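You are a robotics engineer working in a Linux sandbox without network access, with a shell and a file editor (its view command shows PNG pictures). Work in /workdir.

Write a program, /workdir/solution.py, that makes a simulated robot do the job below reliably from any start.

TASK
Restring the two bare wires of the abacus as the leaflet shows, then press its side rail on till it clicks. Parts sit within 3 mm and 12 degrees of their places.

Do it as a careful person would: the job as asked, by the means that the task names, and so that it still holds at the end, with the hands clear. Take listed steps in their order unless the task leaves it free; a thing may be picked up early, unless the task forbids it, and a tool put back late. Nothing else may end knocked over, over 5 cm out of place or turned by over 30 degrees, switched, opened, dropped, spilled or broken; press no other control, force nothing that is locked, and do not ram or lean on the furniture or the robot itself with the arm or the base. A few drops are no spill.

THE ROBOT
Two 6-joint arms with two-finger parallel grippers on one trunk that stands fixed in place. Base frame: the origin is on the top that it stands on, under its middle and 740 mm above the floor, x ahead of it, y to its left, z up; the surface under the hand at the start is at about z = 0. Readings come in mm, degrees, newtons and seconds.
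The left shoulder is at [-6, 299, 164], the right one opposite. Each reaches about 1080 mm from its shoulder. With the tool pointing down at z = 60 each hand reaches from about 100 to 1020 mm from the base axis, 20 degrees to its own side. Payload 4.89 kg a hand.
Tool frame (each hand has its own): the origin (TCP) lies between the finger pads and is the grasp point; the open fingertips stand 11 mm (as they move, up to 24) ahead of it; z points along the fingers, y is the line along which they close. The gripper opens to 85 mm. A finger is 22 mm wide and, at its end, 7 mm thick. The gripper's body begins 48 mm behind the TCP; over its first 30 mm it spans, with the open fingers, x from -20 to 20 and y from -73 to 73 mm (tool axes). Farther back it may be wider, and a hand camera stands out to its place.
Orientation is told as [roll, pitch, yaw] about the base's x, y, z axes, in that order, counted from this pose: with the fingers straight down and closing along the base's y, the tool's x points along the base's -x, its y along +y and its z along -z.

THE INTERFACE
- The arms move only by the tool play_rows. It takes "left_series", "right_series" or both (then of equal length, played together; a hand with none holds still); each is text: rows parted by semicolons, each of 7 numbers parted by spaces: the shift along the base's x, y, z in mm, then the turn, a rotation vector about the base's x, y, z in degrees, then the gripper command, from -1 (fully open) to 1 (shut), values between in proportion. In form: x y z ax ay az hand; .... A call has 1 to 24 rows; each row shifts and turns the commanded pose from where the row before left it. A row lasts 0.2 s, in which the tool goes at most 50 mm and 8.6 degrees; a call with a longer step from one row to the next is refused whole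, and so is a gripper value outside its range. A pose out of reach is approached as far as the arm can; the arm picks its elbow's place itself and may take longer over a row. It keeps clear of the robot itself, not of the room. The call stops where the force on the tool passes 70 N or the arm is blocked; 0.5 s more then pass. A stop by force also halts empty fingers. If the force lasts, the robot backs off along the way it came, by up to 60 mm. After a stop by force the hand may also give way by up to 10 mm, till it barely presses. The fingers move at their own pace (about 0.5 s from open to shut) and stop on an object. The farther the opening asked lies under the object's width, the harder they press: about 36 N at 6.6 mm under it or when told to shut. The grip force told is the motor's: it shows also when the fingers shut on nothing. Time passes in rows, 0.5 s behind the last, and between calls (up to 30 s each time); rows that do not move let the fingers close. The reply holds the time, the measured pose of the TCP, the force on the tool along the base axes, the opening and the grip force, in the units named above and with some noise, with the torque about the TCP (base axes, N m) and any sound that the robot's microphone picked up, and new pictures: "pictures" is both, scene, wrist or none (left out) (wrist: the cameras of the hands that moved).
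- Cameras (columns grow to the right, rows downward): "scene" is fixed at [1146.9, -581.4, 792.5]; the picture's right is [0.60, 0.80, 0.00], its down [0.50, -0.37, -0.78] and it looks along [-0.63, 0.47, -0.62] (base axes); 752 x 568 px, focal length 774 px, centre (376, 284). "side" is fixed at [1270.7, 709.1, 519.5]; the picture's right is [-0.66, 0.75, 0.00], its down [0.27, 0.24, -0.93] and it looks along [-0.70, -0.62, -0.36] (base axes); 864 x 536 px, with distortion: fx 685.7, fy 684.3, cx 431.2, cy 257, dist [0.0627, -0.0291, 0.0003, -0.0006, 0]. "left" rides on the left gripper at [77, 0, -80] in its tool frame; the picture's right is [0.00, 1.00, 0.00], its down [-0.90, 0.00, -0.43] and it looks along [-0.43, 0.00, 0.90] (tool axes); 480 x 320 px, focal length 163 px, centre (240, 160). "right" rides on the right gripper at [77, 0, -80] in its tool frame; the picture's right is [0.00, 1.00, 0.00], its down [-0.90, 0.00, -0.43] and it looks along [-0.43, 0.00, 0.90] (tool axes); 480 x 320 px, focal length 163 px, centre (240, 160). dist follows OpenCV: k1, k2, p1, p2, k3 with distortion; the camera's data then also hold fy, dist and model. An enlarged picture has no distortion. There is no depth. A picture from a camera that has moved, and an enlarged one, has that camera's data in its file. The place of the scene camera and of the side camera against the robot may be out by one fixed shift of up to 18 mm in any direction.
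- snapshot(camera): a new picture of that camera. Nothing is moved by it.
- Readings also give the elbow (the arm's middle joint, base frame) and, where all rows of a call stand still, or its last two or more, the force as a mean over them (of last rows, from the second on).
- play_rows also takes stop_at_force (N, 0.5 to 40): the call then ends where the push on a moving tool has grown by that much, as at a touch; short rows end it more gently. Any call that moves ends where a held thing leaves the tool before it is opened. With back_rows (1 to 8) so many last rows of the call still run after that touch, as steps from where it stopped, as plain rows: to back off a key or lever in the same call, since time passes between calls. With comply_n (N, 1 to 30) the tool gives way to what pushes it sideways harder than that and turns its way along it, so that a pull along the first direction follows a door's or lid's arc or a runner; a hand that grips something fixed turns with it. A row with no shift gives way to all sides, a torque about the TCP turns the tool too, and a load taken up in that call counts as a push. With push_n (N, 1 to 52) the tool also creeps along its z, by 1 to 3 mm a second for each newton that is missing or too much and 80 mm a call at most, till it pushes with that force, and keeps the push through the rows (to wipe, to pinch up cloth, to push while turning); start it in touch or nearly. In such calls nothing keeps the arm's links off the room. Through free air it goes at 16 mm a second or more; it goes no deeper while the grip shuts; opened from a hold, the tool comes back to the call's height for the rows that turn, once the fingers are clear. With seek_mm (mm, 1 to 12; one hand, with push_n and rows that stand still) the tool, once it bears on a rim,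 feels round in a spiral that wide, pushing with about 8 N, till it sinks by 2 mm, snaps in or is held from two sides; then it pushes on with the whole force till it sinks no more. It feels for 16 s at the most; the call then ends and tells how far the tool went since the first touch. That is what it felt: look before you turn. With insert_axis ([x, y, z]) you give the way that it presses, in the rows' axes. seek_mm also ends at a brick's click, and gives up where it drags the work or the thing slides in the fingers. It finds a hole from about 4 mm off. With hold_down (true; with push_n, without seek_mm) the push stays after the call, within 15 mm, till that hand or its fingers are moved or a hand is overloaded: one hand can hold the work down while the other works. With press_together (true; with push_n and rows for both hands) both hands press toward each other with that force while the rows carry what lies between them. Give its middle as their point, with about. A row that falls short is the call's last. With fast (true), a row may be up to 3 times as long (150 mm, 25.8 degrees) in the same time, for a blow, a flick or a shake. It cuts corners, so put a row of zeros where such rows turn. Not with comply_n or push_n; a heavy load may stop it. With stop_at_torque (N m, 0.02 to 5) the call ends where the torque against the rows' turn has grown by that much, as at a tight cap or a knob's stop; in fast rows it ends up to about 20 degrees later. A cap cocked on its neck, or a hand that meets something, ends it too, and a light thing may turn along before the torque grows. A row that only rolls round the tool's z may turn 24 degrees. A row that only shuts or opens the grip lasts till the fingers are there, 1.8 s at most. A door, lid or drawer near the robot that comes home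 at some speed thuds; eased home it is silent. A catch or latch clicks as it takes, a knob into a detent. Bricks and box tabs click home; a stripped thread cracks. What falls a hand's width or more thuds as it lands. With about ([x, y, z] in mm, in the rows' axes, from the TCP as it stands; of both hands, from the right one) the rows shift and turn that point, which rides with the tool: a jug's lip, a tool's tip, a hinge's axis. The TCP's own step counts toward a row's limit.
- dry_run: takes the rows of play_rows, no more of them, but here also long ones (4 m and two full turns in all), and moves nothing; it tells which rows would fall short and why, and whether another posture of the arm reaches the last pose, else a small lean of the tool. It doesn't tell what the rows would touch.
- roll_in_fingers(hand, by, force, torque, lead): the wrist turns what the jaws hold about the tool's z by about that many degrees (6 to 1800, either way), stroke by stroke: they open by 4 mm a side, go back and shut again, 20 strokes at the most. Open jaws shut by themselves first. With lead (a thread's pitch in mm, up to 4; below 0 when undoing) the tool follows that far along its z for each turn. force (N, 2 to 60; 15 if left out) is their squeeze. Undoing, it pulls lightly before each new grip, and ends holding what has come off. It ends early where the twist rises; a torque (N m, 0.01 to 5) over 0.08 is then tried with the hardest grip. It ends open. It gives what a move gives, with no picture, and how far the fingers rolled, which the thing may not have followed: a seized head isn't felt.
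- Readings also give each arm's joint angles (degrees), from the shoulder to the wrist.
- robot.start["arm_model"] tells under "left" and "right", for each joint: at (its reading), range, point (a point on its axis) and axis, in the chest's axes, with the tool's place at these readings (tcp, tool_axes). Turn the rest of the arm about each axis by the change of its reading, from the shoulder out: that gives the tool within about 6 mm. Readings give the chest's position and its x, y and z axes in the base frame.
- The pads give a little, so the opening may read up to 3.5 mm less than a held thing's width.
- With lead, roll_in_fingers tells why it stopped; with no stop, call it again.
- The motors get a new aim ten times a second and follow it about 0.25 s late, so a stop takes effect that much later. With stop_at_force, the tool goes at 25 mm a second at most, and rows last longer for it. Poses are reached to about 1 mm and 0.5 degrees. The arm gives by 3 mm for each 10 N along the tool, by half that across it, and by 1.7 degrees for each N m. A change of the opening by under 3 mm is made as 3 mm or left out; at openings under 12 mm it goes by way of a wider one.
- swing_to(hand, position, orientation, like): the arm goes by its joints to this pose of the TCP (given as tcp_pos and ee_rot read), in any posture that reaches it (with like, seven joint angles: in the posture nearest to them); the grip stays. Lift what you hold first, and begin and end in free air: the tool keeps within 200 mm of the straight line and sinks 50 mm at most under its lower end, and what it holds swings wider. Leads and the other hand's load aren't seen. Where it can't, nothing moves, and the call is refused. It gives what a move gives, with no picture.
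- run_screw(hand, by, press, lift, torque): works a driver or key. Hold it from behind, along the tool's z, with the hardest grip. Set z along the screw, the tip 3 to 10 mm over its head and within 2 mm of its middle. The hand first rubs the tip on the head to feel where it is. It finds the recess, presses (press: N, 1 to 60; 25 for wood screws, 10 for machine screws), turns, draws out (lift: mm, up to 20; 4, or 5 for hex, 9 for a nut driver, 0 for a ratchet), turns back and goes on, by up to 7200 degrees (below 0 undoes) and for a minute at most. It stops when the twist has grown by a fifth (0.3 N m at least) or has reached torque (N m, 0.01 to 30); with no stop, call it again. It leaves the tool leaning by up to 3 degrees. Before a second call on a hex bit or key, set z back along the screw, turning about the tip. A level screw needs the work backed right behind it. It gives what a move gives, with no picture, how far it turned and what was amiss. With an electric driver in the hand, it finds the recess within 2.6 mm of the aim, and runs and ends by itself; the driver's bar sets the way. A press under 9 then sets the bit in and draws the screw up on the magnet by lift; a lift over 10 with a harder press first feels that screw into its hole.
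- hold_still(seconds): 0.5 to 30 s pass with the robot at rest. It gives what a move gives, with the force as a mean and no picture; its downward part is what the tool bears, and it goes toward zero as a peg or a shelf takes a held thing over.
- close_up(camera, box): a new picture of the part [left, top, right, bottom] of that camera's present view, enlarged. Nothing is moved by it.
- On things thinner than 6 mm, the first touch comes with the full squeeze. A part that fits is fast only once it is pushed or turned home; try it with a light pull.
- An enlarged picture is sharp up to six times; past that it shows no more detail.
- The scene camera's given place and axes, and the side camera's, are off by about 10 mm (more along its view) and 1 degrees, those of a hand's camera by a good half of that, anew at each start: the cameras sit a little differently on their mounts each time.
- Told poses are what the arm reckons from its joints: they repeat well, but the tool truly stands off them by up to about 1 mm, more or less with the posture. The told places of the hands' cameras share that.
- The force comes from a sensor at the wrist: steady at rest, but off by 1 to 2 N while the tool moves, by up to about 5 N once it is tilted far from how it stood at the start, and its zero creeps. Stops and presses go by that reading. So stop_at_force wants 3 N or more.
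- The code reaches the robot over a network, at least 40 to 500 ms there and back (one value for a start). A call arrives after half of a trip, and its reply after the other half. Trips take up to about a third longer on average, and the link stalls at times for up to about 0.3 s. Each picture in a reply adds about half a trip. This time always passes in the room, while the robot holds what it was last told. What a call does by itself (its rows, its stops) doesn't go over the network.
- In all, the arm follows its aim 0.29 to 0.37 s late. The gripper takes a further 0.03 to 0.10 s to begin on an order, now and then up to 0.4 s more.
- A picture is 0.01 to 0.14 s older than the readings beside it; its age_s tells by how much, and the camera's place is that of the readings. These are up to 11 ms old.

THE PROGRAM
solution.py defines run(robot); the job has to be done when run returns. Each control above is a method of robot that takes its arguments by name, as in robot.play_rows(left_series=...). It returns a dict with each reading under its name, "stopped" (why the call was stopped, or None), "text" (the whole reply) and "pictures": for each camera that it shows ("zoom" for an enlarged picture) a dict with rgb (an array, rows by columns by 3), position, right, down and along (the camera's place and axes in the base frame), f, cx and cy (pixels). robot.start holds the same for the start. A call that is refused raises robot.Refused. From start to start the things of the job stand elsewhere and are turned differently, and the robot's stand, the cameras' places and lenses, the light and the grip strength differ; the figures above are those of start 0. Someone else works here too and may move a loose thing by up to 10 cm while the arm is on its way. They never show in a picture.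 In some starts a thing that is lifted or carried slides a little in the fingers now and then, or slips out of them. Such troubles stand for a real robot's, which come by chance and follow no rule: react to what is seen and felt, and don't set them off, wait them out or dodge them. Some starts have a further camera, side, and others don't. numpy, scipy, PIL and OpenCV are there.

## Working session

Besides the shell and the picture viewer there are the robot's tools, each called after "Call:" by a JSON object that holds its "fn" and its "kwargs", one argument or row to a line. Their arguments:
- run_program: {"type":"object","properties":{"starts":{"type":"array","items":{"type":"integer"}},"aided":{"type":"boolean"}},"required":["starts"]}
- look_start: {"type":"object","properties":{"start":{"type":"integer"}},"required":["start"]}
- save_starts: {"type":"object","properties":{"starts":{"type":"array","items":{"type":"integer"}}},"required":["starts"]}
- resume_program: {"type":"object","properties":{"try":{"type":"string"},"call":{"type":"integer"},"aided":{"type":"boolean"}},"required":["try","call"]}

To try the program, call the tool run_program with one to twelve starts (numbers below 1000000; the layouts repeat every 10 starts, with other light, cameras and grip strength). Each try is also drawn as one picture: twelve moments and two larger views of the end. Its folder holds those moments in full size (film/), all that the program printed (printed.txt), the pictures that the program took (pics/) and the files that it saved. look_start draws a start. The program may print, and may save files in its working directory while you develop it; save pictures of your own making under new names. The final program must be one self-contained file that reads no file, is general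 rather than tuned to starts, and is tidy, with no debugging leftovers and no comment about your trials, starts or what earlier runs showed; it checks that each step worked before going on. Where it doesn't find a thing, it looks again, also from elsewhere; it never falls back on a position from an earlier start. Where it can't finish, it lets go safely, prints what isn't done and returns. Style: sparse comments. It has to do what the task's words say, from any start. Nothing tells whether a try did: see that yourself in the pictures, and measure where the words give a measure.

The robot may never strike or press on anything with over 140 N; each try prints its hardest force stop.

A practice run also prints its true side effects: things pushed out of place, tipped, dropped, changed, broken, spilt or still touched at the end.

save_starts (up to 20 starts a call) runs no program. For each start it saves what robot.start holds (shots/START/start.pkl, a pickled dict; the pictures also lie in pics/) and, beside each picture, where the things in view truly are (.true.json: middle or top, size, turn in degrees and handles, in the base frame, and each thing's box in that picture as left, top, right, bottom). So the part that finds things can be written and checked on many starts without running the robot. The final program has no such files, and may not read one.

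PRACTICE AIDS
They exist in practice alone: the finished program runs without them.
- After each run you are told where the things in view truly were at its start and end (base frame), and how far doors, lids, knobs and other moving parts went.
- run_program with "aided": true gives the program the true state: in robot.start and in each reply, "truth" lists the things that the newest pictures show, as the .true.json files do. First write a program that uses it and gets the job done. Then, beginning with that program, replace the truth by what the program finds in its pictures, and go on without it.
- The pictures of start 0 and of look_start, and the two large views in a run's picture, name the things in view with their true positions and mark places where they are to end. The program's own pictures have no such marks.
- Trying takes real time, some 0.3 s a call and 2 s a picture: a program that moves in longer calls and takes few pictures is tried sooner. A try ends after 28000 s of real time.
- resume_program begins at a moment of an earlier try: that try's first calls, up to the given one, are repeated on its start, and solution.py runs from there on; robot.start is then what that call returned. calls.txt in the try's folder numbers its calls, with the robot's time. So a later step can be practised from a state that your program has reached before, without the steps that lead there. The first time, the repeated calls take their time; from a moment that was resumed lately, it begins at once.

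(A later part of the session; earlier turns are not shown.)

```bash
cd /workdir && cat src/40_map.py src/50_plan.py
```

```text
CELL = 2.0
MAP_X, MAP_Y = np.arange(120, 800, CELL), np.arange(-800, 800, CELL)
MAP_POINTS = grid(MAP_X, MAP_Y, [0]).reshape(len(MAP_X), len(MAP_Y), 3)


def ramp(values, low, high):
    return np.clip((values - low) / (high - low), 0, 1).astype(np.float32)


def tones_of(view):
    """Warmth, redness and brightness, counted from those of the blue table top."""
    tones = np.dstack([warmth(view.rgb), redness(view.rgb), brightness(view.rgb)])
    seen = view.colours(grid(np.arange(250, 700, 10), np.arange(-600, 600, 10), [0]), tones)
    seen = seen[np.isfinite(seen[:, 0])]
    return tones - np.median(seen[seen[:, 0] < np.percentile(seen[:, 0], 8) + 0.15], 0)


def level_map(views, z, screens=()):
    """The tones of the level z as seen from above, leaving out what each view sees behind the screens."""
    total = np.zeros(MAP_POINTS.shape[:2] + (4,), np.float32)
    for view in views:
        tones = np.dstack([tones_of(view), np.ones_like(view.rgb[..., 0])])
        for screen in screens:
            hull = cv2.convexHull(np.clip(view.project(screen.corners()), -9999, 9999).astype(np.int32))
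            cv2.fillConvexPoly(tones, hull, (0, 0, 0, 0))
        near = np.abs(MAP_Y - view.pos[1]) < 500
        points = MAP_POINTS[:, near] + z * UP
        total[:, near] += np.nan_to_num(view.colours(points, tones)) * unit(view.pos - points)[..., 2:] ** 16
    return np.moveaxis(total[..., :3] / (total[..., 3:] + 1e-9), -1, 0)


def mean_over(image, yaw, *patches):
    """For each place of a thing with this yaw, the map's mean over patches (x, y, half x, half y) in its axes."""
    patches = np.array(patches, float)
    reach = math.ceil(np.max(norm(np.abs(patches[:, :2]) + patches[:, 2:])) / CELL)
    steps = CELL * np.arange(-reach, reach + 1)
    local = grid(steps, steps) @ spin(yaw)[:2, :2]
    kernel = sum(ramp(np.min(patch[2:] - np.abs(local - patch[:2]), 1), -1, 1) for patch in patches)
    return cv2.filter2D(image, -1, kernel.reshape(len(steps), -1) / kernel.sum(), borderType=cv2.BORDER_CONSTANT)


def best_pose(score, yaws):
    """The pose at which the map score(yaw) is highest, and that score."""
    def peak(yaw):
        scores = score(yaw)
        return scores.max(), yaw, *MAP_POINTS.reshape(-1, 3)[scores.argmax(), :2]

    coarse = max(map(peak, yaws))[1]
    value, yaw, x, y = max(map(peak, coarse + (yaws[1] - yaws[0]) * np.linspace(-0.6, 0.6, 7)))
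    return vec(x, y, 0, yaw), value


def find_table(views):
    """A mask of the map's cells that lie on the table."""
    warm, red, _ = level_map(views, 0)
    blue = np.uint8((warm < 0.2) & (red < 0.13) & (np.abs(warm) + np.abs(red) > 0))
    for operation, size in ((cv2.MORPH_OPEN, (5, 5)), (cv2.MORPH_CLOSE, (15, 1)), (cv2.MORPH_OPEN, (91, 3))):
        blue = cv2.morphologyEx(blue, operation, np.ones(size), borderValue=0)
    labels, _ = ndimage.label(blue)
    sizes = np.bincount(labels.ravel())[1:]
    cells = np.argwhere(np.isin(labels, 1 + np.flatnonzero(sizes > 0.1 * sizes.max())))[:, ::-1]
    return cv2.fillConvexPoly(np.zeros_like(blue), cv2.convexHull(cells.astype(np.int32)), 1) > 0


def find_frame(views, table, yaws):
    """Looks for the five full stacks over the dark stand."""
    warm, _, bright = level_map(views, TOP_BEAD + 2)
    yellow = ramp(warm, 0.3, 0.6) * ramp(bright, -0.6, -0.2)
    dark = ramp(-level_map(views, STAND_TOP)[2], 0.2, 0.8) * table

    def score(yaw):
        full = mean_over(yellow, yaw, *[(WIRE_PITCH * wire, 0, 9, 9) for wire in FULL_WIRES])
        bare = mean_over(yellow, yaw, (WIRE_PITCH / 2, 0, 22, 9))
        return (full - bare / 2) * mean_over(dark, yaw, (0, 36, 125, 10), (0, -36, 125, 10))

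    return best_pose(score, yaws)


def find_leaflet(views, table):
    """Looks for the blank margin along the leaflet's lower edge; the pose's x axis points out of its face."""
    warm, _, bright = level_map(views, 5)
    paper = ramp(warm, 0.08, 0.28) * ramp(bright, -1.0, -0.5) * table

    def score(yaw):
        beside = mean_over(paper, yaw, (-6, 222, 6, 8), (-6, -222, 6, 8))
        inside = mean_over(paper, yaw, (-6, 0, 6, 210), (-30, 0, 10, 210))
        return inside - mean_over(paper, yaw, (8, 0, 8, 210)) - beside / 8

    return best_pose(score, np.arange(-60, 61, 3))


def find_mats(views, table, screens):
    """The poses of the green mat and of the grey one, which carries two blocks."""
    warm, red, bright = level_map(views, MAT_TOP, screens) * table
    green = ramp(warm - 2 * red, 0.05, 0.3) * ramp(red, 0.2, 0.1)
    grey = ramp(red, 0.03, 0.15)
    yellow = ramp(warm, 0.3, 0.6) * ramp(bright, -0.4, -0.1)
    long, short = MAT_HALF
    inner = [(side * (long - 8), 0, 8, short) for side in (-1, 1)] + [(0, side * (short - 8), long, 8) for side in (-1, 1)]
    outer = [(side * (long + 8), 0, 8, short) for side in (-1, 1)] + [(0, side * (short + 8), long, 8) for side in (-1, 1)]

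    def felt(image, yaw):
        return mean_over(image, yaw, *inner) - mean_over(image, yaw, *outer)

    def with_blocks(yaw):
        return felt(grey, yaw) + mean_over(yellow, yaw, *[(*block, *BLOCK_HALF) for block in BLOCKS]) / 8

    return [best_pose(lambda yaw: felt(green, yaw), np.arange(-90, 90, 5)), best_pose(with_blocks, np.arange(-180, 180, 5))]


def find_rail(views, table, screens):
    warm = level_map(views, 20, screens)[0]
    brown = np.where(ndimage.binary_erosion(table, iterations=7), ramp(warm, 0.4, 0.85), np.float32(0.2))
    length = RAIL_HALF[0]

    def score(yaw):
        beside = np.maximum(*(mean_over(brown, yaw, (0, side, length, 4)) for side in (-20, 20)))
        beyond = mean_over(brown, yaw, (length + 8, 0, 6, 9), (-length - 8, 0, 6, 9))
        return mean_over(brown, yaw, (0, 0, length, 10)) - beside - beyond / 10

    return best_pose(score, np.arange(-90, 90, 3))


def bead_map(tones, colour, free):
    """How much each cell looks like the middle of a bead of this colour."""
    warm, red, bright = tones
    image = ramp(warm + 0.7 * bright, 0, 0.8) if colour == "light" else 2.5 * ramp(red - bright, 0, 2.5)
    image = np.where(free, image, np.float32(0.3))
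    around = np.sort([mean_over(image, yaw, (17, 0, 2, 6)) for yaw in range(0, 360, 45)], 0)
    patch = (7, 0, 4, 4) if colour == "light" else (9.5, 0, 2, 4)
    inside = np.sort([mean_over(image, yaw, patch) for yaw in range(0, 360, 45)], 0)
    return (inside[:6].mean(0) - around[2:7].mean(0)) * free


def find_beads(views, free, off_mats, screens):
    """Likely loose beads in the free cells, as (score, colour, centre), the likeliest first."""
    levels = (BEAD_HALF, MAT_TOP + BEAD_HALF)
    tones = [level_map(views, z, screens) for z in levels]
    found = []
    for colour in BEAD_CUES:
        scores = np.array([bead_map(level, colour, free) for level in tones]) * [off_mats > -5, off_mats < 8]
        best = scores.max(0)
        for i, j in np.argwhere((best == ndimage.maximum_filter(best, 13)) & (best > 0.25)):
            found.append((best[i, j], colour, MAP_POINTS[i, j] + UP * levels[scores[:, i, j].argmax()]))
    found.sort(key=lambda bead: -bead[0])
    return [bead for k, bead in enumerate(found) if all(norm(bead[2] - other[2]) > 16 for other in found[:k])]
HOVER = 230.0
PARKING = {"left": vec(320, 300, 580), "right": vec(340, -440, 580)}
BEAD_OPENING, RAIL_PLAY = 33.0, 9.0
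TIP = finger_tip(23)
BEAD_LEVELS = BEAD_HALF + vec(0, MAT_TOP, STAND_TOP)


def at_height(pos, z):
    return vec(pos[0], pos[1], z)


class Bead:
    """A loose bead; its axis is UP itself where it lies flat."""

    def __init__(self, colour, centre, doubt):
        self.colour, self.centre, self.axis, self.doubt = colour, centre, UP, doubt

    def box(self):
        return Box(self.centre, np.eye(3), (0, 0, 0), 4, BEAD_RADIUS)


class Scene:
    """What stands on the table, as a survey shows it."""

    def __init__(self, views, frame, yaws):
        """frame is the frame's pose if that is known; else it is looked for at these yaws."""
        table = find_table(views)
        self.frame, self.frame_score = find_frame(views, table, yaws) if frame is None else (frame, 1.0)
        leaflet, _ = find_leaflet(views, table)
        screens = [frame_box(self.frame), leaflet_box(leaflet)]
        (green, _), (grey, _) = find_mats(views, table, screens)
        self.rail, self.rail_score = find_rail(views, table, screens)
        self.rail_box = standing_box(self.rail, 0, 0, 131, 12, 33, 5)
        ends = MAP_Y[table.any(0)][[0, -1]] + [-200, 200]
        self.tall = screens + [standing_box(np.zeros(4), 450, y, 400, 200, 300, 50) for y in ends]
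        self.table = standing_box(np.zeros(4), 0, 0, 2000, 2000, 0, 3.5)
        stand = standing_box(self.frame, 0, 0, 135, 51, STAND_TOP, 3.5)
        blocks = [standing_box(grey, *block, *BLOCK_HALF, 18, 5) for block in BLOCKS]
        mats = [standing_box(mat, 0, 0, *MAT_HALF, MAT_TOP, 3.5) for mat in (green, grey)]
        self.low = [stand] + blocks + mats
        self.room = CELL * ndimage.distance_transform_edt(table)
        free = (self.room > 8) & (MAP_POINTS[..., 0] > 220)
        for box in [stand, self.rail_box, standing_box(leaflet, -120, 0, 115, 212, 5, 0)] + blocks:
            free &= box.distance(MAP_POINTS) > 2
        off_mats = np.minimum(*(mat.distance(MAP_POINTS) for mat in mats))
        self.beads = [Bead(colour, centre, 80 * max(0, 0.7 - score))
                      for score, colour, centre in find_beads(views, free, off_mats, screens)]

    def obstacles(self, but=None):
        beads = [bead.box() for bead in self.beads if bead is not but and bead.doubt < 16]
        return [box for box in self.tall + self.low + [self.rail_box] if box is not but] + beads


def threading_axes(frame, axis):
    """The tool's axes that stand a held bead upright, with the fingers closing along the frame."""
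    axes = tool_axes(facing(frame))
    return upright(axes @ axis) @ axes


class Planner:
    """Chooses among tool poses by how clear of the scene they keep the gripper and the arm."""

    def __init__(self, scene, hands):
        self.scene = scene
        self.parked = {hand: np.vstack([arm_balls(other, PARKING[other.name], tool_axes(0)), (*PARKING[other.name] + 60 * UP, 90)])
                       for hand, other in zip(hands, hands[::-1])}
        self.known = {}

    def arm_cost(self, hand, pos, axes):
        key = hand, *np.round(pos / 15), *np.round(axes.ravel(), 2)
            balls, other = arm_balls(hand, pos, axes), self.parked[hand]
            self.known[key] = math.inf
            if balls is not None:
                gaps = [(box.distance(balls[:, :3]) - balls[:, 3]).min() for box in self.scene.tall]
                apart = (norm(balls[:, None, :3] - other[:, :3]) - balls[:, 3:] - other[:, 3]).min()
                if apart > 20 and gaps[0] > 5:
                    self.known[key] = 0.25 * max(0, 12 - min(gaps)) + 0.1 * max(0, 60 - apart) + norm(pos - hand.base) / 300

    def best(self, options, hands, gripper):
        """Of options (cost, thing, pos, axes, later poses), the cheapest as (hand, thing, pos, axes), or None.

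        hands maps each hand that may be used to its extra cost.
        """
        least, choice, obstacles = math.inf, None, {}
        for cost, thing, pos, axes, later in sorted(options, key=lambda option: option[0]):
            if cost + 1 >= least:
                break
            if thing not in obstacles:
                obstacles[thing] = [self.scene.table] + self.scene.obstacles(thing)
            points = gripper @ axes.T + pos
            cost += sum(box.cost(points) for box in obstacles[thing] if box.distance(pos) < 130)
            for hand, extra in hands.items():
                if cost + extra + 1 < least:
                    poses = [(pos, axes), (at_height(pos, HOVER), axes), *later]
                    total = cost + extra + max(self.arm_cost(hand, *pose) for pose in poses)
                    if total < least:
                        least, choice = total, (hand, thing, pos, axes)
        return choice

    def bead_grasp(self, beads, hands, present=None):
        """The best way to take one of the beads by its rim; the present tool axes are preferred."""
        options, wire = [], on_wires(self.scene.frame, [0.5], HOVER - 25)[0]
        for bead in beads:
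            for yaw, pitch in grid(np.arange(0, 360, 10) + heading(bead.axis), np.arange(-28, 29, 7)):
                axes = tool_axes(wrap(yaw), pitch)
                axis = bead.axis @ axes
                if abs(axis[1]) > 0.2:
                    continue
                slant = math.degrees(math.acos(min(abs(axis[2]), 1)))
                cost = bead.doubt + abs(wrap(yaw)) / 100 + 0.12 * abs(pitch) + 10 * abs(axis[1]) + 0.3 * max(0, slant - 40)
                cost += 1.5 * (present is not None and not np.allclose(axes, present, atol=0.03))
                threading = threading_axes(self.scene.frame, axis)
                later = [(wire, threading), (at_height((wire + bead.centre) / 2, HOVER), threading)] * (bead.axis is UP)
                for ahead, depth in itertools.product((0, -3, 3, -6, 6), (4.7, 3.7, 2.7)):
                    pos = bead.centre - axes @ vec(ahead, 0, TIP - depth)
                    options.append((cost + ahead ** 2 / 12 + 2.5 * (4.7 - depth), bead, pos, axes, later))
        return self.best(options, hands, gripper_points(BEAD_OPENING, TIP))

    def rail_grasp(self, centre, axes, hands, present=None):
        """The best way to take the rail from above, so that the camera sees the nearer end."""
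        options, seat = [], place(self.scene.frame, (0, 0, HOVER))
        gripper = gripper_points(rail_width(axes) + RAIL_PLAY, TIP)
        axes, half = rail_faces(axes, UP)
        roll = math.degrees(math.asin(axes[2, 1]))
        thing = self.scene.tall[0] if centre[2] > RAIL_SEAT - 10 else self.scene.rail_box
        for end, offset, depth, slack in itertools.product((-1, 1), (25, 40, 55, 70), (12, 10, 8, 6.5), (0, 0.3, 1)):
            tool = axes @ turn([-slack * roll, 0, 0]) * [end, -end, -1]
            pos = centre + tool @ vec(offset, 0, depth - half[2] - TIP)
            yaw = split_axes(tool)[0]
            cost = offset / 25 + 0.8 * (12 - depth) + min(abs(slack * roll), 8) + abs(yaw) / 100
            cost += 1.5 * (present is not None and not np.allclose(tool, present, atol=0.6))
            options.append((cost, thing, pos, tool, [(seat, tool_axes(math.copysign(90, yaw)))]))
        return self.best(options, hands, gripper)

    def vantage(self, hand, pos, axes, way):
        """A place for the tool up to 110 mm along the way from pos, as far as the arm goes with ease."""
        aside = min(range(-10, 111, 20), key=lambda aside: self.arm_cost(hand, pos + aside * way, axes) - aside / 40)
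        return pos + aside * way

    def handover(self, giver, taker, load):
        """Poses of both tools, leaning toward each other, that pass the rail on a quarter turn nearer to plates up."""
        options, toward = [], unit(taker.base - giver.base)
        for x, y, yaw, face in grid((450, 550), range(-250, 251, 125), range(-165, 166, 15), (-1, 1)):
            axes, centre = spin(yaw) @ turn([45 * face, 0, 0]) @ TOOL_DOWN, vec(x, y, HOVER + 30)
            if face * load.plates[1] > -0.5 and axes[:, 2] @ toward > 0.45:
                taking = axes @ np.array([(-1, 0, 0), (0, 0, -face), (0, -face, 0)])
                poses = (centre - axes @ load.centre, axes), (centre + taking @ vec(35, 0, 12 - TIP - load.half[1]), taking)
                cost = max(0, 200 - self.scene.tall[0].distance(at_height(centre, 0))) / 40 - 3 * axes[:, 2] @ toward
                options.append((cost + self.arm_cost(giver, *poses[0]) + self.arm_cost(taker, *poses[1]), poses))
        cost, poses = min(options, key=lambda option: option[0])
        return poses if cost < math.inf else None

    def free_spot(self, hand, centre, lean, half, shunned):
        """A pose that sets a held thing down on an empty part of the table, away from the shunned places.

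        The thing has these half sizes and lies at centre in the tool, whose axes are lean at yaw zero.
        """
        room = [box.distance(MAP_POINTS) for box in self.scene.obstacles()] + [norm(MAP_POINTS - spot) - 50 for spot in shunned]
        room = np.min(room + [self.scene.room - 40], 0)
        empty, options = np.float32((room > 12) & (MAP_POINTS[..., 0] > 380)), []
        for yaw in range(-150, 151, 30):
            axes, fits = spin(yaw) @ lean, mean_over(empty, yaw, (0, 0, half[0] + 12, half[1] + 12)) > 0.999
            for spot in MAP_POINTS[::8, ::8][fits[::8, ::8]]:
                options.append((norm(spot - hand.pos) / 100 + abs(yaw) / 100, None, spot + half[2] * UP - axes @ centre, axes, []))
        return self.best(options, {hand: 0}, gripper_points(BEAD_OPENING + 10, TIP - 10))
```

```bash
cd /workdir && sed -n 1,270p src/60_job.py
```

```text
PATTERN = {0: ["light"] * 4 + ["dark"] * 2 + ["light"] * 4, 1: ["light", "dark", "dark", "light"]}
SURVEY = ((530, 60, 0, 0), (430, 60, -25, 25), (430, 260, 20, 25), (530, 270, 0, 0))
GAUGE = ((0, 0, 290, 0, 0), (10, 10, 240, 70, 0), (10, -10, 240, -70, 0), (-10, 0, 240, 0, -20), (0, 0, 230, 0, 0))


class Setback(Exception):
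    """A step did not work out; the job looks at the table anew and tries again."""


class Load:
    """A held thing: its half sizes and, in the tool's axes, its centre, its axes and where a rail's plates face."""

    def __init__(self, half, centre, axes, plates=None):
        self.half, self.centre, self.axes, self.plates = half, centre, axes, plates


class Job:
    def __init__(self, robot):
        self.robot = robot
        self.hands = [Hand(robot, name) for name in ("left", "right")]
        self.hand = self.hands[0]
        self.scene = self.planner = self.load = self.rail_on_frame = None
        self.frames = {}
        self.frame_yaws = np.arange(-180, 180, 6)
        self.calibrated = set()
        self.misses = []
        self.surveys = 0
        self.clicked = False

    # Moving

    def go(self, pos, axes=None, opening=None):
        arrived = self.hand.move(pos, axes, opening)
        self.check_load()
        if not arrived:
            raise Setback("the arm did not get there (%s)" % self.hand.stopped)

    def check_load(self):
        if self.load and self.hand.width < self.hand.opening + 1.5:
            self.load = None
            raise Setback("a part slipped out of the fingers")

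    def rise(self):
        if self.hand.pos[2] < HOVER - 5:
            self.hand.move(at_height(self.hand.pos, HOVER))

    def approach(self, pos, axes, opening=None):
        """Comes down on the pose from above, unless the hand is over it already."""
        hand = self.hand
        if norm((pos - hand.pos)[:2]) > 12 or not hand.holds(axes):
            self.rise()
            self.go(at_height(pos, max(HOVER, pos[2])), axes, opening)
        if norm(pos - hand.pos) > 2:
            self.go(pos, axes, opening)

    def settle(self, point, target, axes=None):
        """Brings a point that rides with the tool to the target, as closely as the arm can."""
        hand = self.hand
        for _ in range(6):
            self.go(target - (hand.axes if axes is None else axes) @ point, axes)
            twist = 0 if axes is None else rotvec_of(hand.axes @ axes.T)[2]
            if norm((target - hand.pos - hand.axes @ point) * [0.7, 1, 0.2]) < 0.35 and abs(twist) < 0.15:
                break

    def park(self):
        self.rise()
        self.go(PARKING[self.hand.name], tool_axes(0))

    def other(self, hand):
        return self.hands[hand is self.hands[0]]

    def use(self, hand):
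        """Makes this the working hand, once the other one is parked."""
        self.hand = self.other(hand)
        if norm(self.hand.pos - PARKING[self.hand.name]) > 20:
            self.park()
        self.hand = hand

    def hand_costs(self):
        return {hand: 0.0 if hand is self.hand else 0.6 for hand in self.hands}

    def use_for_frame(self):
        """Takes the hand that best reaches over the frame; gives the frame's pose as that hand reckons it."""
        pose = place(self.scene.frame, (0, 0, HOVER)), tool_axes(facing(self.scene.frame))
        costs = self.hand_costs()
        self.use(min(costs, key=lambda hand: 5 * costs[hand] + self.planner.arm_cost(hand, *pose)))
        return self.frames.get(self.hand, self.scene.frame)

    def grip(self, pos, width):
        """Advances the open fingers to pos and shuts them on a thing of this width."""
        hand, way = self.hand, unit(pos - self.hand.pos)
        if not hand.move(pos, step=3, stop_at_force=4):
            if (pos - hand.pos) @ way > 3:
                raise Setback("a finger met something")
            hand.move(hand.pos - 1.2 * way)
        hand.move(opening=width - 9)
        print("  grip", (hand.pos - pos).round(1), hand.width, hand.force)  # DEBUG
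        if not width - 3.5 < hand.width < width + 5.5:
            hand.move(opening=width + 9)
            raise Setback("the grip missed")

    def set_down(self):
        """Lays what the hand holds flat on an empty part of the table; gives its place."""
        hand, load = self.hand, self.load
        self.robot.tag = "lay"
        up = load.axes[:, 2] * -np.sign(load.axes[2, 2])
        lean = tool_axes(0, np.clip(math.degrees(math.atan2(up[0], -up[2])), -35, 35))
        self.rise()
        choice = self.planner.free_spot(hand, load.centre, lean, load.half, self.misses)
        if choice:
            self.misses.append(choice[2])
            self.approach(choice[2] + 18 * UP, choice[3])
            self.misses.pop()
        hand.move(at_height(hand.pos, load.half[2] - (hand.axes @ load.centre)[2] - 1), step=1.5, stop_at_force=3)
        print("  lay", (hand.axes @ up).round(2), (hand.pos + hand.axes @ load.centre).round(1))  # DEBUG
        hand.move(hand.pos + UP)
        self.let_go(BEAD_OPENING + 6)
        place = hand.pos + hand.axes @ load.centre
        self.rise()
        return place

    def let_go(self, opening):
        self.hand.move(opening=opening)
        self.load = None

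    # Looking

    def survey(self):
        self.robot.tag = "survey"
        views, shift = [], vec(-15, -20, 10) * (self.surveys % 3)
        self.surveys += 1
        for hand in sorted(self.hands, key=lambda hand: hand is not self.hand):
            self.use(hand)
            self.rise()
            side, own = np.sign(hand.base[1]), []
            for x, y, yaw, pitch in SURVEY:
                self.go((vec(x, y, 330) + shift) * [1, side, 1], tool_axes(side * yaw, pitch), 85)
                own += hand.look_around()
            if hand not in self.calibrated:
                hand.mount, matches = calibrate(own)
                if matches > 100:
                    self.calibrated.add(hand)
            views += own
        scene = Scene(views, next(iter(self.frames.values()), None), self.frame_yaws)
        print("survey", scene.frame, round(scene.frame_score, 2), scene.rail, round(scene.rail_score, 2), [(b.colour[0], *b.centre[:2].astype(int).tolist(), round(float(b.doubt))) for b in scene.beads if b.doubt < 20])  # DEBUG
        if scene.frame_score < 0.3:
            raise Setback("the abacus is not to be seen")
        for bead in scene.beads:
            bead.doubt += sum(15 for spot in self.misses if norm((spot - bead.centre)[:2]) < 15)
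        self.scene, self.planner = scene, Planner(scene, self.hands)

    def gauge_frame(self):
        """The frame's pose as the present hand reckons it; measuring it also refines that hand's camera mount."""
        hand, frame, views = self.hand, self.scene.frame, []
        if hand in self.frames:
            return self.frames[hand]
        self.robot.tag = "gauge"
        self.rise()
        middle, yaw = on_wires(frame, [0.5], 0)[0], facing(frame)
        for *offset, turned, pitch in GAUGE:
            self.go(middle + spin(yaw) @ offset, tool_axes(yaw + turned, pitch))
            views.append(hand.look_at(at_height(middle, 160), 160))

        def outlines(p):
            for view in views:
                view.correct(p[:6])
            return [stack_outline(view, p[6:]) for view in views]

        p, shares = fit_outline(outlines, [*hand.mount, *frame], [0.3] * 3 + [1.5] * 3 + [5, 5, 2, 3], (14, 8, 4, 2, 2))
        print("gauge", hand.name, (p[:6] - hand.mount).round(2), p[6:].round(2), shares.round(2))  # DEBUG
        if shares.mean() < 0.5:
            self.frames.clear()
            raise Setback("the abacus is not where it was")
        hand.mount, self.frames[hand] = p[:6], p[6:]
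        self.frame_yaws = p[9] + np.arange(-60, 61, 6)
        self.robot.log.append(("note", {"hand": hand.name, "mount": p[:6], "frame": p[6:]}, {"pictures": {}}, "note"))  # DEBUG
        return self.frames[hand]

    def sight_frame(self, point, span, wires):
        """Updates the frame's pose from a picture of the stacks and of these wires' tips."""
        frame, view = self.frames[self.hand], self.hand.look_at(point, span)
        frame, shares = fit_outline(lambda p: [stack_outline(view, p), wire_outline(view, p, wires)],
                                    frame, (2, 2, 0.05, 0.2), (8, 4, 2, 2))
        print("  wires", (frame - self.frames[self.hand]).round(2), shares.round(2))  # DEBUG
        if shares[0] < 0.35:
            self.frames.clear()
            raise Setback("the abacus is not where it was")
        self.frames[self.hand] = frame
        return frame

    # Beads

    def sight_bead(self, bead, views):
        """Takes a further picture of the bead and updates its pose; tells whether it is there."""
        views.append(self.hand.look_at(bead.centre, 100))
        centre, axis = locate_bead(views, bead.colour, bead.centre)
        print("  raw", centre.round(1), "tilt %.0f" % angle_between(axis * np.sign(axis[2]), UP))  # DEBUG
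        level = BEAD_LEVELS[np.abs(BEAD_LEVELS - centre[2]).argmin()]
        if abs(axis[2]) > 0.9 and (len(views) == 1 or abs(level - centre[2]) < 4.5):
            centre, axis = views[-1].on_level(views[-1].project(centre), level), UP
        bead.centre, _, share = fit_bead(views[-1:], bead.colour, centre, axis, (2, 2, 0.1, 1, 1), ALL_ROUND)
        print("  sight", bead.colour, bead.centre.round(1), "tilt %.0f share %.2f" % (angle_between(axis * np.sign(axis[2]), UP), share))  # DEBUG
        bead.axis = axis
        return share > 0.45

    def reach_bead(self, bead, pos, axes):
        """Looks at the bead from high and from low above it; gives the pose to grip it in, or None."""
        views = []
        for above in (HOVER - pos[2], 45):
            self.approach(pos + above * UP, axes, BEAD_OPENING)
            choice = self.sight_bead(bead, views) and self.planner.bead_grasp([bead], {self.hand: 0}, axes)
            if not choice:
                return None
            pos, axes = choice[2:]
        return pos, axes

    def pick_bead(self, colour):
        """Takes the handiest bead of this colour; tells whether it lay flat."""
        while True:
            choice = self.planner.bead_grasp([b for b in self.scene.beads if b.colour == colour], self.hand_costs())
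            if choice is None:
                raise Setback("no %s bead is within reach" % colour)
            hand, bead = choice[:2]
            self.use(hand)
            self.gauge_frame()
            self.robot.tag = "pick"
            self.scene.beads.remove(bead)
            self.misses.append(bead.centre)
            pose = self.reach_bead(*choice[1:])
            if pose:
                break
            if bead.doubt < 5:
                raise Setback("a bead is not where it was")
        pos, axes = pose
        print("  plan", hand.name, round(split_axes(axes)[0]), split_axes(axes)[1].round(), ((bead.centre - pos) @ axes).round(1))  # DEBUG
        self.approach(pos + 45 * UP, axes)
        self.grip(pos, 2 * BEAD_RADIUS)
        self.misses.pop()
        self.load = Load(vec(BEAD_RADIUS, BEAD_RADIUS, BEAD_HALF), (bead.centre - hand.pos) @ hand.axes * [1, 0, 1],
                         hand.axes.T @ upright(bead.axis).T)
        self.rise()
        return bead.axis is UP

    def sight_held_bead(self, colour):
        hand, load = self.hand, self.load
        guess = hand.pos + hand.axes @ load.centre
        view = hand.look_at(guess, 60)
        shifts = grid(np.arange(-9, 9.1, 0.6), [-0.6, 0, 0.6], [0]) @ hand.axes.T
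        found = search_bead([view], colour, guess + shifts, [hand.axes @ load.axes[:, 2]], HELD_ARC)
        found, tilted, share = fit_bead([view], colour, *found, (2, 2, 0.5, 2, 2), HELD_ARC)
        print("  held", ((found - guess) @ hand.axes).round(2), (tilted @ hand.axes - load.axes[:, 2]).round(2), round(share, 2), hand.width)  # DEBUG
        if share < 0.4:
            raise Setback("the bead does not show in the fingers")
        load.centre = (found - hand.pos) @ hand.axes

    def thread(self, colour, wire):
        """Lowers the held bead over the wire's tip and lets it slide down."""
        hand, load, frame = self.hand, self.load, self.frames[self.hand]
        self.robot.tag = "thread"
        axes = threading_axes(frame, load.axes[:, 2])
        side = np.sign((hand.pos - frame[:3]) @ spin(frame[3])[:, 1])
        self.go(place(frame, (WIRE_PITCH * wire, 70 * side, HOVER)), axes)
        for nudge in (0, 0, 1.5, -1.5):
            self.go(on_wires(frame, [wire], WIRE_TOP + 24)[0] - axes @ load.centre)
            frame = self.sight_frame(on_wires(frame, [wire], WIRE_TOP - 8)[0], 130, range(wire - 1, wire + 2))
            self.sight_held_bead(colour)
            self.settle(load.centre, place(frame, (WIRE_PITCH * wire, nudge, WIRE_TOP + 10)))
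            start = hand.pos  # DEBUG
            print("  settled", (hand.pos + hand.axes @ load.centre - place(frame, (WIRE_PITCH * wire, nudge, WIRE_TOP + 10))).round(2))  # DEBUG
            through = hand.move(hand.pos - 20 * UP, step=1.25, stop_at_force=6)
```

```bash
cd /workdir && sed -n 271,520p src/60_job.py; cat rec.py
```

```text
            print("  insert", through, (hand.pos - start).round(2), hand.force, hand.width)  # DEBUG
            self.check_load()
            if through:
                return self.let_go(BEAD_OPENING - 1)
            self.go(hand.pos + 12 * UP)
        raise Setback("a bead did not go over its wire")

    def string_bead(self, wire, level):
        colour = PATTERN[wire][level]
        for _ in range(3):
            if self.pick_bead(colour):
                return self.thread(colour, wire)
            self.scene.beads.append(Bead(colour, at_height(self.set_down(), BEAD_HALF), 0))
        raise Setback("a bead does not lie flat")

    def bead_is_strung(self, wire, level):
        self.use_for_frame()
        frame = self.gauge_frame()
        self.robot.tag = "count"
        self.rise()
        centre, yaw = on_wires(frame, [wire], FIRST_BEAD + BEAD_PITCH * level)[0], facing(frame)
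        self.go(at_height(centre, HOVER - 10) - spin(yaw) @ vec(80, 0, 0), tool_axes(yaw, -15), 50)
        view = self.hand.look_at(centre, 140)
        share = fit_bead([view], PATTERN[wire][level], centre, UP, (0.5, 0.7, 1, 1, 1), UPPER_ARC)[2]
        print("  count", round(share, 2))  # DEBUG
        return share > 0.45

    # Rail

    def sight_rail(self, centre, length, tool):
        """Looks at both ends of the rail from both sides; gives its pose and the share of it that shows."""
        hand, views = self.hand, []
        tool = tool_axes(split_axes(tool)[0])
        self.rise()
        for way in sorted((tool[:, 1], -tool[:, 1]), key=lambda way: way @ (centre - hand.pos)):
            hand.move(self.planner.vantage(hand, centre + 215 * UP - 35 * tool[:, 0], tool, way), tool, 85)
            views += [(hand.look_at(centre + end * PLATE_AT * length, 120), end) for end in (-1, 1)]
        centre, axes, share = locate_rail(views, centre, length)
        print("  rail", centre.round(1), Rotation.from_matrix(axes).as_euler("xyz", degrees=True).round(1), round(share, 2))  # DEBUG
        return centre, axes, share

    def rail_load(self, centre, axes):
        hand = self.hand
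        half = rail_faces(axes, -hand.axes[:, 2])[1]
        return Load(half, (centre - hand.pos) @ hand.axes * [1, 0, 1], np.diag([1.0, -1.0, -1.0]), axes[:, 2] @ hand.axes)

    def pick_rail(self):
        if self.rail_on_frame:
            centre, axes = self.rail_on_frame
            self.frames.setdefault(self.hand, self.scene.frame)
        elif self.scene.rail_score > 0.45:
            centre, axes = at_height(self.scene.rail, 20), spin(self.scene.rail[3])
            choice = self.planner.rail_grasp(centre, axes, self.hand_costs())
            if choice is None:
                raise Setback("the rail is out of reach")
            self.use(choice[0])
            self.gauge_frame()
            self.robot.tag = "rail"
            centre, axes, share = self.sight_rail(centre, axes[:, 0], choice[3])
            if share < 0.5:
                raise Setback("the rail is not where it was")
        else:
            raise Setback("the rail is not to be seen")
        hand = self.hand
        choice = self.planner.rail_grasp(centre, axes, {hand: 0}, hand.axes)
        if choice is None:
            raise Setback("the rail is out of reach")
        pos, tool = choice[2:]
        print("  plan", hand.name, round(split_axes(tool)[0]), split_axes(tool)[1].round(), ((centre - pos) @ tool).round(1))  # DEBUG
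        self.approach(pos + 35 * UP, tool, rail_width(axes) + RAIL_PLAY)
        end = np.sign(tool[:, 0] @ axes[:, 0])
        marks = marks_in([(hand.look_at(centre + end * 105 * axes[:, 0], 90), end)], centre, axes)
        print("  close", fit_rail(marks, centre, axes, (2, 2, 1, 1, 0.3, 0.3))[2])  # DEBUG
        if abs(axes[2, 2]) > 0.7 and fit_rail(marks, centre, axes, (2, 2, 1, 1, 0.3, 0.3))[2] < 0.4:
            raise Setback("the rail is not where it was")
        load = self.rail_load(centre, axes)
        self.grip(pos, 2 * load.half[1])
        self.load, self.rail_on_frame = self.rail_load(centre, axes), None
        self.go(at_height(hand.pos, HOVER + 20))
        if hand.width > 2 * load.half[1] + 0.8:
            raise Setback("the rail sits askew in the fingers")

    def pass_rail(self):
        """Hands the rail to the other hand, which takes it by the next pair of faces."""
        giver, taker, load = self.hand, self.other(self.hand), self.load
        self.robot.tag = "pass"
        poses = self.planner.handover(giver, taker, load)
        if poses is None:
            raise Setback("the hands cannot meet to turn the rail")
        self.go(*poses[0])
        (planned, _), (pos, tool) = poses
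        pos, width = pos + giver.pos - planned, 2 * load.half[2]
        plates = giver.axes @ load.plates
        axes = np.column_stack([giver.axes[:, 0], np.cross(plates, giver.axes[:, 0]), plates])
        self.hand, self.load, leaving, holding = taker, None, taker, giver
        try:
            for back in (150, 35):
                self.go(pos - back * tool[:, 2], tool, width + 2 * RAIL_PLAY)
            self.grip(pos, width)
            load, leaving, holding = self.rail_load(giver.pos + giver.axes @ load.centre, axes), giver, taker
        finally:
            self.hand = leaving
            leaving.move(opening=45)
            leaving.move(leaving.pos - 120 * leaving.axes[:, 2])
            leaving.move(PARKING[leaving.name], tool_axes(0))
            self.hand, self.load = holding, load
        self.check_load()

    def sight_held_rail(self):
        """Updates how the rail lies in the jaws."""
        hand, load = self.hand, self.load
        centre, axes = hand.pos + hand.axes @ load.centre, hand.axes @ load.axes
        view = hand.look_at(centre + axes @ vec(PLATE_AT, 0, RAIL_HALF[2]), 110)
        centre, axes, share = locate_held_rail(view, centre, axes, hand.pos + 18 * hand.axes[:, 2])
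        print("  held", ((centre - hand.pos) @ hand.axes - load.centre).round(2), rotvec_of(load.axes.T @ hand.axes.T @ axes).round(2), share.round(2), hand.width)  # DEBUG
        if share < 0.45:
            raise Setback("the rail does not show in the fingers")
        load.centre, load.axes = (centre - hand.pos) @ hand.axes, hand.axes.T @ axes

    def lay_rail_on(self):
        """Carries the rail, plates up, over the frame and lowers it over the pegs."""
        self.pick_rail()
        while self.load.plates[2] > -0.7:
            self.pass_rail()
        hand, load, depth = self.hand, self.load, self.load.centre[2]
        frame = self.frames.setdefault(hand, self.scene.frame)
        self.robot.tag = "seat"
        way = math.copysign(1, wrap(split_axes(hand.axes)[0] - facing(frame)))

        def level():
            return spin(facing(frame) - 90 * way) @ load.axes.T

        side = np.sign((hand.pos - frame[:3]) @ spin(frame[3])[:, 1])
        self.approach(place(frame, (0, 45 * side, RAIL_SEAT + 45)) - level() @ load.centre, level())
        frame = self.sight_frame(place(frame, (0, 0, 160)) + 45 * level()[:, 0], 170, range(-3, 4))
        for nudge in ((0, 0), (0, 0), (1.2, 0), (-1.2, 0), (0, 1.2), (0, -1.2)):
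            self.go(place(frame, (0, 0, RAIL_SEAT + 30)) - level() @ load.centre, level())
            self.sight_held_rail()
            self.settle(load.centre, place(frame, (*nudge, RAIL_SEAT + 18)), level())
            print("  settled", (hand.pos + hand.axes @ load.centre - place(frame, (*nudge, RAIL_SEAT + 18))).round(2), rotvec_of(hand.axes @ level().T).round(2))  # DEBUG
            hand.move(hand.pos - 23 * UP, step=1, stop_at_force=7)
            self.listen()
            self.check_load()
            print("  lowered", round(hand.pos[2] - depth - frame[2] - RAIL_SEAT, 1), hand.force, hand.heard, bool(hand.stopped))  # DEBUG
            if hand.pos[2] - depth < frame[2] + RAIL_SEAT + 6:
                return self.let_go(2 * RAIL_HALF[1] + 2 * RAIL_PLAY)
        raise Setback("the rail did not go over its pegs")

    def rail_is_on(self):
        frame = self.use_for_frame()
        self.robot.tag = "railcheck"
        seat, length = place(frame, (0, 0, RAIL_SEAT)), spin(frame[3])[:, 0]
        yaw = facing(frame) + math.copysign(90, split_axes(self.hand.axes)[0] - facing(frame))
        centre, axes, share = self.sight_rail(seat, length, tool_axes(yaw))
        self.rail_on_frame = (centre, axes) if share > 0.6 else None
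        misses = norm(centre - seat + np.outer([-PLATE_AT, PLATE_AT], axes[:, 0] - length))
        print("  rail on", misses.round(1))  # DEBUG
        return share > 0.6 and axes[2, 2] > 0.99 and misses.max() < 4.5

    def listen(self):
        self.clicked |= any(sound in self.hand.heard for sound in ("snap", "click"))

    def press_rail(self):
        """Presses on the rail with the shut fingers, harder and harder till it clicks."""
        frame = self.use_for_frame()
        hand = self.hand
        self.robot.tag = "press"
        for along in (0, -60, 60):
            spot = place(frame, (along, 0, RAIL_SEAT + RAIL_HALF[2] + finger_tip(0)))
            self.approach(spot + 12 * UP, tool_axes(facing(frame)), 0)
            hand.move(spot - 4 * UP, step=1, stop_at_force=4)
            print("  touch", (hand.pos - spot).round(1), hand.force, hand.heard)  # DEBUG
            if not hand.stopped:
                raise Setback("the rail is not under the fingers")
            self.listen()
            for force in (12, 22, 32, 42, 52):
                if not self.clicked:
                    hand.play([np.zeros(6)] * 7, push_n=force)
                    print("  push", force, (hand.pos - spot).round(1), hand.force, hand.heard)  # DEBUG
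                    self.listen()
            self.rise()
            if self.clicked:
                break

    def rail_is_home(self):
        return self.clicked and self.rail_is_on()

    # The whole job

    def persist(self, step, check, *arguments):
        """Does the step till the check confirms it, looking the table over anew after each setback."""
        fresh = self.scene is not None
        print("STEP", step.__name__[:3], *arguments)  # DEBUG
        for attempt in range(6):
            try:
                if self.load:
                    self.set_down()
                if not fresh:
                    self.survey()
                if attempt and check(*arguments):
                    return True
                step(*arguments)
                if check(*arguments):
                    return True
                print("Trying again: the step does not show as done")
            except (Setback, self.robot.Refused) as setback:
                print("Trying again:", setback)
            fresh = False
        return False

    def withdraw(self):
        """Puts away what the hand still holds and takes the hand out of the way."""
        for _ in range(3):
            try:
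                if self.load:
                    self.set_down()
                return self.park()
            except (Setback, self.robot.Refused) as setback:
                print("Trying again:", setback)

    def steps(self):
        for wire, colours in PATTERN.items():
            for level, colour in enumerate(colours):
                name = "%s bead %d of bare wire %d" % (colour, level + 1, wire + 1)
                yield name, self.string_bead, self.bead_is_strung, wire, level
        yield "laying the rail on", self.lay_rail_on, self.rail_is_on
        yield "pressing the rail home", self.press_rail, self.rail_is_home


def run(robot):
    job = Job(robot)
    left = list(job.steps())
    left = left[RESUME:]  # DEBUG
    while left and job.persist(*left[0][1:]):
        left.pop(0)
    job.withdraw()
    print("Not done: " + "; ".join(step[0] for step in left) if left else "The abacus is strung and its rail is on.")
RESUME = 0  # DEBUG
import pickle as _pickle


class Recorder:
    def __init__(s, robot):
        s._r = robot; s.start = robot.start; s.Refused = robot.Refused
        s.log = [('start', {}, s._strip(robot.start), None)]; s.tag = None

    def _strip(s, r):
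        r = dict(r)
        r['pictures'] = {k: {a: b for a, b in p.items() if a != 'rgb'} for k, p in (r.get('pictures') or {}).items()}
        return r

    def __getattr__(s, name):
        def call(**kw):
            r = getattr(s._r, name)(**kw)
            s.log.append((name, kw, s._strip(r), s.tag))
            return r
        return call

    def save(s):
        _pickle.dump(s.log, open('rec.pkl', 'wb'))


_run = run
_print = print


def print(*a):
    with open('dbg.txt', 'a') as f:
        _print(*a, file=f)
    if str(a[0]).startswith(('Trying', 'Not done', 'The abacus', 'Stopped')):
        _print(' '.join(map(str, a))[:130])


def run(robot):
    rec = Recorder(robot)
    try:
        _run(rec)
    finally:
        rec.save()
```

```bash
cd /workdir && cat held.py sv.py data.py t_plan.py; cat stats.py odd.py slips.py; ls runs | tr '\n' ' '
```

```text
from data import *
from lib import *
def held_sets(run,s):
    """(colour, view, hand pos, hand axes, grip info, line)"""
    L=rec(s,run,True); mounts={}; out=[]
    class R: start=L[0][2]
    H={n:Hand(R,n) for n in('left','right')}
    T=open(f'runs/{run}_start{s}/dbg.txt').read().splitlines(); lines=[]
    for i,l in enumerate(T):
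        if l.startswith('STEP lay'): break
        if l.startswith('  sight'): col=l.split()[1]
        if l.startswith('  plan'): c=np.array(l[l.rindex('[')+1:l.rindex(']')].split(),float)
        if l.startswith('  held'): lines.append((col,c,l,T[i+2] if 'insert' in T[i+2] else ''))
    k=0
    for n,e in enumerate(L):
        if e[0]=='note': mounts[e[1]['hand']]=e[1]['mount']
        if e[0]=='play_rows':
            h=H['left' if 'left_series' in e[1] else 'right']; h.read(e[2])
        if e[3]=='thread' and e[0]=='close_up' and L[n-1][0]=='close_up':
            out.append((*lines[k],View(fill(e[2]['pictures']['zoom']),mounts[h.name]),h.pos.copy(),h.axes.copy(),h.width,h.name)); k+=1
    return out
from data import *
from lib import *
RUNS=[('017',70),('018',71),('018',72),('018',83),('018',74),('018',75),('018',76),('018',77),('018',78),('018',79)]
def survey_views(run,s,k=0):
    L=rec(s,run,True); Z=[e for e in L if e[3]=='survey' and e[0]=='close_up']
    f=f'v/mount_{run}_{s}.pkl'
    if not os.path.exists(f):
        M={}
        for h in ('left','right'): M[h]=calibrate([View(fill(e[2]['pictures']['zoom'])) for e in Z[:16] if e[1]['camera']==h])[0]
        pickle.dump(M,open(f,'wb'))
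    M=pickle.load(open(f,'rb'))
    return L,[View(fill(e[2]['pictures']['zoom']),M[e[1]['camera']]) for e in Z[16*k:16*k+16]]
import pickle,glob,numpy as np,cv2,os
from mont import mont
np.set_printoptions(precision=2,suppress=True,linewidth=170)
def load(start,run='*'):
    f=sorted(glob.glob(f'runs/{run}_start{start}/log.pkl'))[-1]
    return pickle.load(open(f,'rb'))
def tag(e): return e[0] if isinstance(e[0],str) else e[0][0]
def bgr(e): return e[2]['rgb'][...,::-1].copy()
def rec(start,run='*',lazy=False):
    f=sorted(glob.glob(f'runs/{run}_start{start}*/rec.pkl'))
    f=[x for x in f if x.split('/')[1].split('_')[1]==f'start{start}'][-1]
    L=pickle.load(open(f,'rb')); d=os.path.dirname(f)
    Z=iter(sorted(glob.glob(f'{d}/pics/*_zoom.png'),key=lambda x:int(os.path.basename(x).split('_')[0])))
    for n,e in enumerate(L):
        for k,p in e[2]['pictures'].items():
            p['file']=next(Z) if k=='zoom' else f'{d}/pics/000_{k}.png'
            if not lazy: fill(p)
    return L
def fill(p):
    if 'rgb' not in p: p['rgb']=cv2.imread(p['file'])[...,::-1].copy()
    return p
def pics(L,t,hand):
    return [fill(e[2]['pictures']['zoom']) for e in L if e[3]==t and e[0]=='close_up' and e[1]['camera']==hand]
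def show(v): return np.clip(np.nan_to_num(v.rgb if hasattr(v,'rgb') else v),0,255).astype(np.uint8)[...,::-1].copy()
def dots(im,px,col=(0,0,255),k=1):
    for u in np.reshape(px,(-1,2)):
        if np.all(np.abs(u)<5000): cv2.circle(im,tuple(np.round(((u+.5)*k-.5)*16).astype(int).tolist()),10,col,-1,cv2.LINE_AA,4)
    return im
from data import *
from lib import *
import time,sys
M=pickle.load(open('mounts2.pkl','rb'))
for s in range(30,40):
    L=rec(s,'009',True); T=L[0][2]['truth']
    f=f'v/scene{s}.pkl'
    if not os.path.exists(f) or 'new' in sys.argv:
        pickle.dump(Scene([View(p,M[s,h][0]) for h in ('left','right') for p in pics(L,'survey',h)],None,np.arange(-180,180,6)),open(f,'wb'))
    S=pickle.load(open(f,'rb'))
    for b in S.beads: b.axis=UP
    class R: start=L[0][2]
    H=[Hand(R,n) for n in('left','right')]; P=Planner(S,H); t=time.time()
    c=at_height(S.rail,20); h,_,pos,tool=P.rail_grasp(c,spin(S.rail[3]),{h:0 for h in H})
    print(s,'rail',h.name,round(split_axes(tool)[0]),((c-pos)@tool).round(),[round(P.arm_cost(k,pos,tool),1) for k in H],[round((P.vantage(h,c+215*UP-35*tool[:,0],tool,w*tool[:,1])-c)@tool[:,1]) for w in(1,-1)],end=' beads ')
    for b in S.beads:
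        if b.doubt<20:
            ch=P.bead_grasp([b],{h:0 for h in H})
            if ch is None: print('NONE',b.centre[:2],round(b.doubt),end=' ')
            elif P.arm_cost(ch[0],*ch[2:])>3.2 or norm(split_axes(ch[3])[1])>1: print(ch[0].name[0],b.centre[:2],round(b.doubt),round(split_axes(ch[3])[0]),round(norm(split_axes(ch[3])[1])),round(P.arm_cost(ch[0],*ch[2:]),1),end='; ')
    print('%.0fs'%(time.time()-t))
import sys,glob,re,numpy as np
np.set_printoptions(precision=2,suppress=True,linewidth=200)
def nums(l): return [float(x) for x in re.findall(r'-?\d+\.?\d*(?:e-?\d+)?',l)]
for d in sorted(sum([glob.glob(f'runs/{a.zfill(3)}*') for a in sys.argv[1:]],[])):
    T=open(d+'/dbg.txt').read().splitlines(); S={}; rail=False; out=[]
    for l in T:
        if l.startswith('STEP lay'): rail=True
        w=l.split()[0] if l.split() else ''
        if w=='STEP': step=l[5:]; continue
        if w in('Trying','Stopped:','Not','lay'): out.append(f'   !{step}: {l[:150]}')
        elif rail and w in('rail','held','lowered','close','touch') or w=='push' and 'heard' in l: out.append('    '+re.sub(r'\s+',' ',l))
        elif not rail: S.setdefault(w,[]).append((nums(l),l))
    def col(k,f): return np.array([f(n) for n,_ in S.get(k,[])] or [np.nan])
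    s=np.sort(col('sight',lambda n:n[-1]))[:3]
    print(d[5:],'sight',s,'held',col('held',lambda n:n[6]).min(),'dx',np.abs(col('held',lambda n:n[0])).max(),'count',np.sort(col('count',lambda n:n[0]))[:3],'wires',col('wires',lambda n:n[4]).min(),col('wires',lambda n:n[5]).min(),
      'set',col('settled',lambda n:np.hypot(*n[:2])).max().round(2),'insF',col('insert',lambda n:np.linalg.norm(n[3:6])).max().round(1),'fail',sum('False' in l for _,l in S.get('insert',[])),'gripF',col('grip',lambda n:np.linalg.norm(n[4:7])).max().round(1))
    print('\n'.join(out))
import sys,re
from data import *
known=re.compile(r'^(clock|left_|right_|chest|heard: (thud|snap)$|(left|right) joints allow|picture|pics|camera|$)')
for d in sorted(sum([glob.glob(f'runs/{a.zfill(3)}*') for a in sys.argv[1:]],[])):
    run,s=d[5:8],int(d.split('start')[1]); L=rec(s,run,True); seen={}
    for n,(m,k,r,t) in enumerate(L):
        if m!='play_rows': continue
        for l in r['text'].splitlines():
            if not known.match(l) and 'push on the' not in l and 'held thing left' not in l:
                key=(t,re.sub(r'-?\d+\.?\d*','#',l)[:60]); seen.setdefault(key,[]).append((n,l))
    for (t,_),v in seen.items(): print(s,t,[n for n,_ in v][:8],v[0][1][:150])
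import sys
from data import *
import re
tot={}
for d in sorted(sum([glob.glob(f'runs/{a.zfill(3)}*') for a in sys.argv[1:]],[])):
    run,s=d[5:8],int(d.split('start')[1]); L=rec(s,run,True); held=None; n_ok=[]
    for n,(m,k,r,t) in enumerate(L):
        if m!='play_rows': continue
        h='left' if 'left_series' in k else 'right'; cmd=(1-float(k[h+'_series'].split()[-1]))*42.5; w=r[h+'_width']
        if held is None and t in('pick','rail') and cmd<17 and w>20: held=[(n,t,r[h+'_tcp_pos'],w,'')]
        elif held is not None:
            if cmd>17: n_ok.append(held[0][3]); held=None; continue
            held.append((n,t,r[h+'_tcp_pos'],w,' '.join(l for l in r['text'].splitlines() if l.startswith('heard'))+(r['stopped'] or '')[:75]))
            if w<19:
                print(s,h,'after',len(n_ok)); [print('    ',*x) for x in held[:1]+held[1:][-3:]]; held=None
    print(s,'carries ok',len(n_ok),'corner',sum(w>23.7 for w in n_ok))
002_start0 003_start0 004_start0 005_start0 006_start23 006_start24 006_start28 007_start20 007_start21 007_start22 007_start25 007_start26 007_start27 007_start29 008_start1 009_start30 009_start31 009_start32 009_start33 009_start34 009_start35 009_start36 009_start37 009_start38 009_start39 010_start0 011_start0 012_start0 013_start40 013_start41 013_start43 014_start0 015_start50 015_start53 016_start60 016_start63 017_start70 017_start73 018_start71 018_start72 018_start74 018_start75 018_start76 018_start77 018_start78 018_start79 018_start83 
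```

```bash
cd /workdir && grep -h gauge runs/018*/dbg.txt runs/017*/dbg.txt; nproc; free -g
```

```text
gauge right [-0.12  0.08 -0.06  0.   -0.59  0.03] [504.97  79.73   1.89  90.14] [0.97 0.87 0.87 1.   0.97]
gauge left [ 0.06  0.19 -0.13 -0.04  1.27  0.08] [5.0434e+02 7.9500e+01 4.3000e-01 9.0220e+01] [0.96 0.87 0.92 1.   1.  ]
gauge right [ 0.09 -0.08 -0.09  0.04 -0.05  0.03] [ 5.0519e+02 -1.1998e+02  2.3000e-01  9.0100e+01] [1.   0.88 0.84 1.   0.99]
gauge left [ 0.07  0.02 -0.05 -0.89  0.03  0.25] [ 505.9  -119.15   -1.18   90.06] [1.   0.95 0.84 0.99 1.  ]
gauge right [-0.07 -0.03  0.06  0.05  0.23 -0.26] [ 504.79 -119.79    0.97   89.96] [0.97 0.95 0.92 1.   0.97]
gauge left [ 0.12 -0.06  0.06  0.28  0.42  0.56] [ 503.85 -119.72   -0.59   89.87] [1.   0.83 0.84 1.   0.99]
gauge right [-0.15  0.06  0.04 -0.43 -0.7   0.67] [504.7   80.44   0.76  89.98] [1.   0.87 0.87 1.   1.  ]
gauge left [ 0.04  0.05  0.07 -0.17  1.15  0.41] [ 5.0452e+02  7.9970e+01 -3.6000e-01  8.9910e+01] [0.96 0.85 0.88 1.   0.99]
gauge right [ 0.28 -0.07 -0.08 -1.11  0.81  0.55] [ 5.0511e+02 -1.2037e+02  2.8000e-01  9.0260e+01] [0.96 0.61 0.89 1.   0.99]
gauge right [ 0.05  0.07  0.04 -0.73 -0.59 -0.16] [ 505.14 -120.07    0.62   90.06] [0.99 0.97 0.97 1.   1.  ]
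gauge left [ 0.05 -0.16  0.04  0.97  0.51  0.03] [ 5.0405e+02  1.2968e+02 -4.9000e-01  8.9890e+01] [0.95 0.92 0.92 0.99 0.99]
gauge right [-0.05 -0.14 -0.15  0.77  0.21 -0.32] [ 505.9  -119.9     1.69   90.23] [1.   0.91 0.92 0.96 1.  ]
gauge right [ 0.2  -0.08  0.07 -0.54  0.95  0.11] [ 504.89 -119.37   -0.72   89.91] [1.   0.76 0.85 0.97 1.  ]
gauge left [-0.09 -0.11  0.04 -0.23 -0.58 -0.54] [ 504.38 -118.84   -0.7    89.93] [0.96 0.89 0.92 1.   0.99]
gauge left [ 0.06  0.03 -0.12 -0.53  1.31  1.35] [503.49  80.41  -0.82  90.16] [1.   0.84 0.79 0.96 0.95]
gauge right [ 0.08  0.   -0.12 -1.09  0.65 -0.75] [5.0516e+02 7.9380e+01 2.4000e-01 9.0250e+01] [0.99 0.75 0.86 1.   0.94]
gauge right [ 0.14  0.11 -0.05 -0.01  0.35  0.5 ] [ 5.0465e+02 -1.1955e+02  1.6000e-01  9.0170e+01] [0.97 0.86 0.97 1.   1.  ]
2
               total        used        free      shared  buff/cache   available
Mem:               3           0           3           0           0           3
Swap:              0           0           0
```

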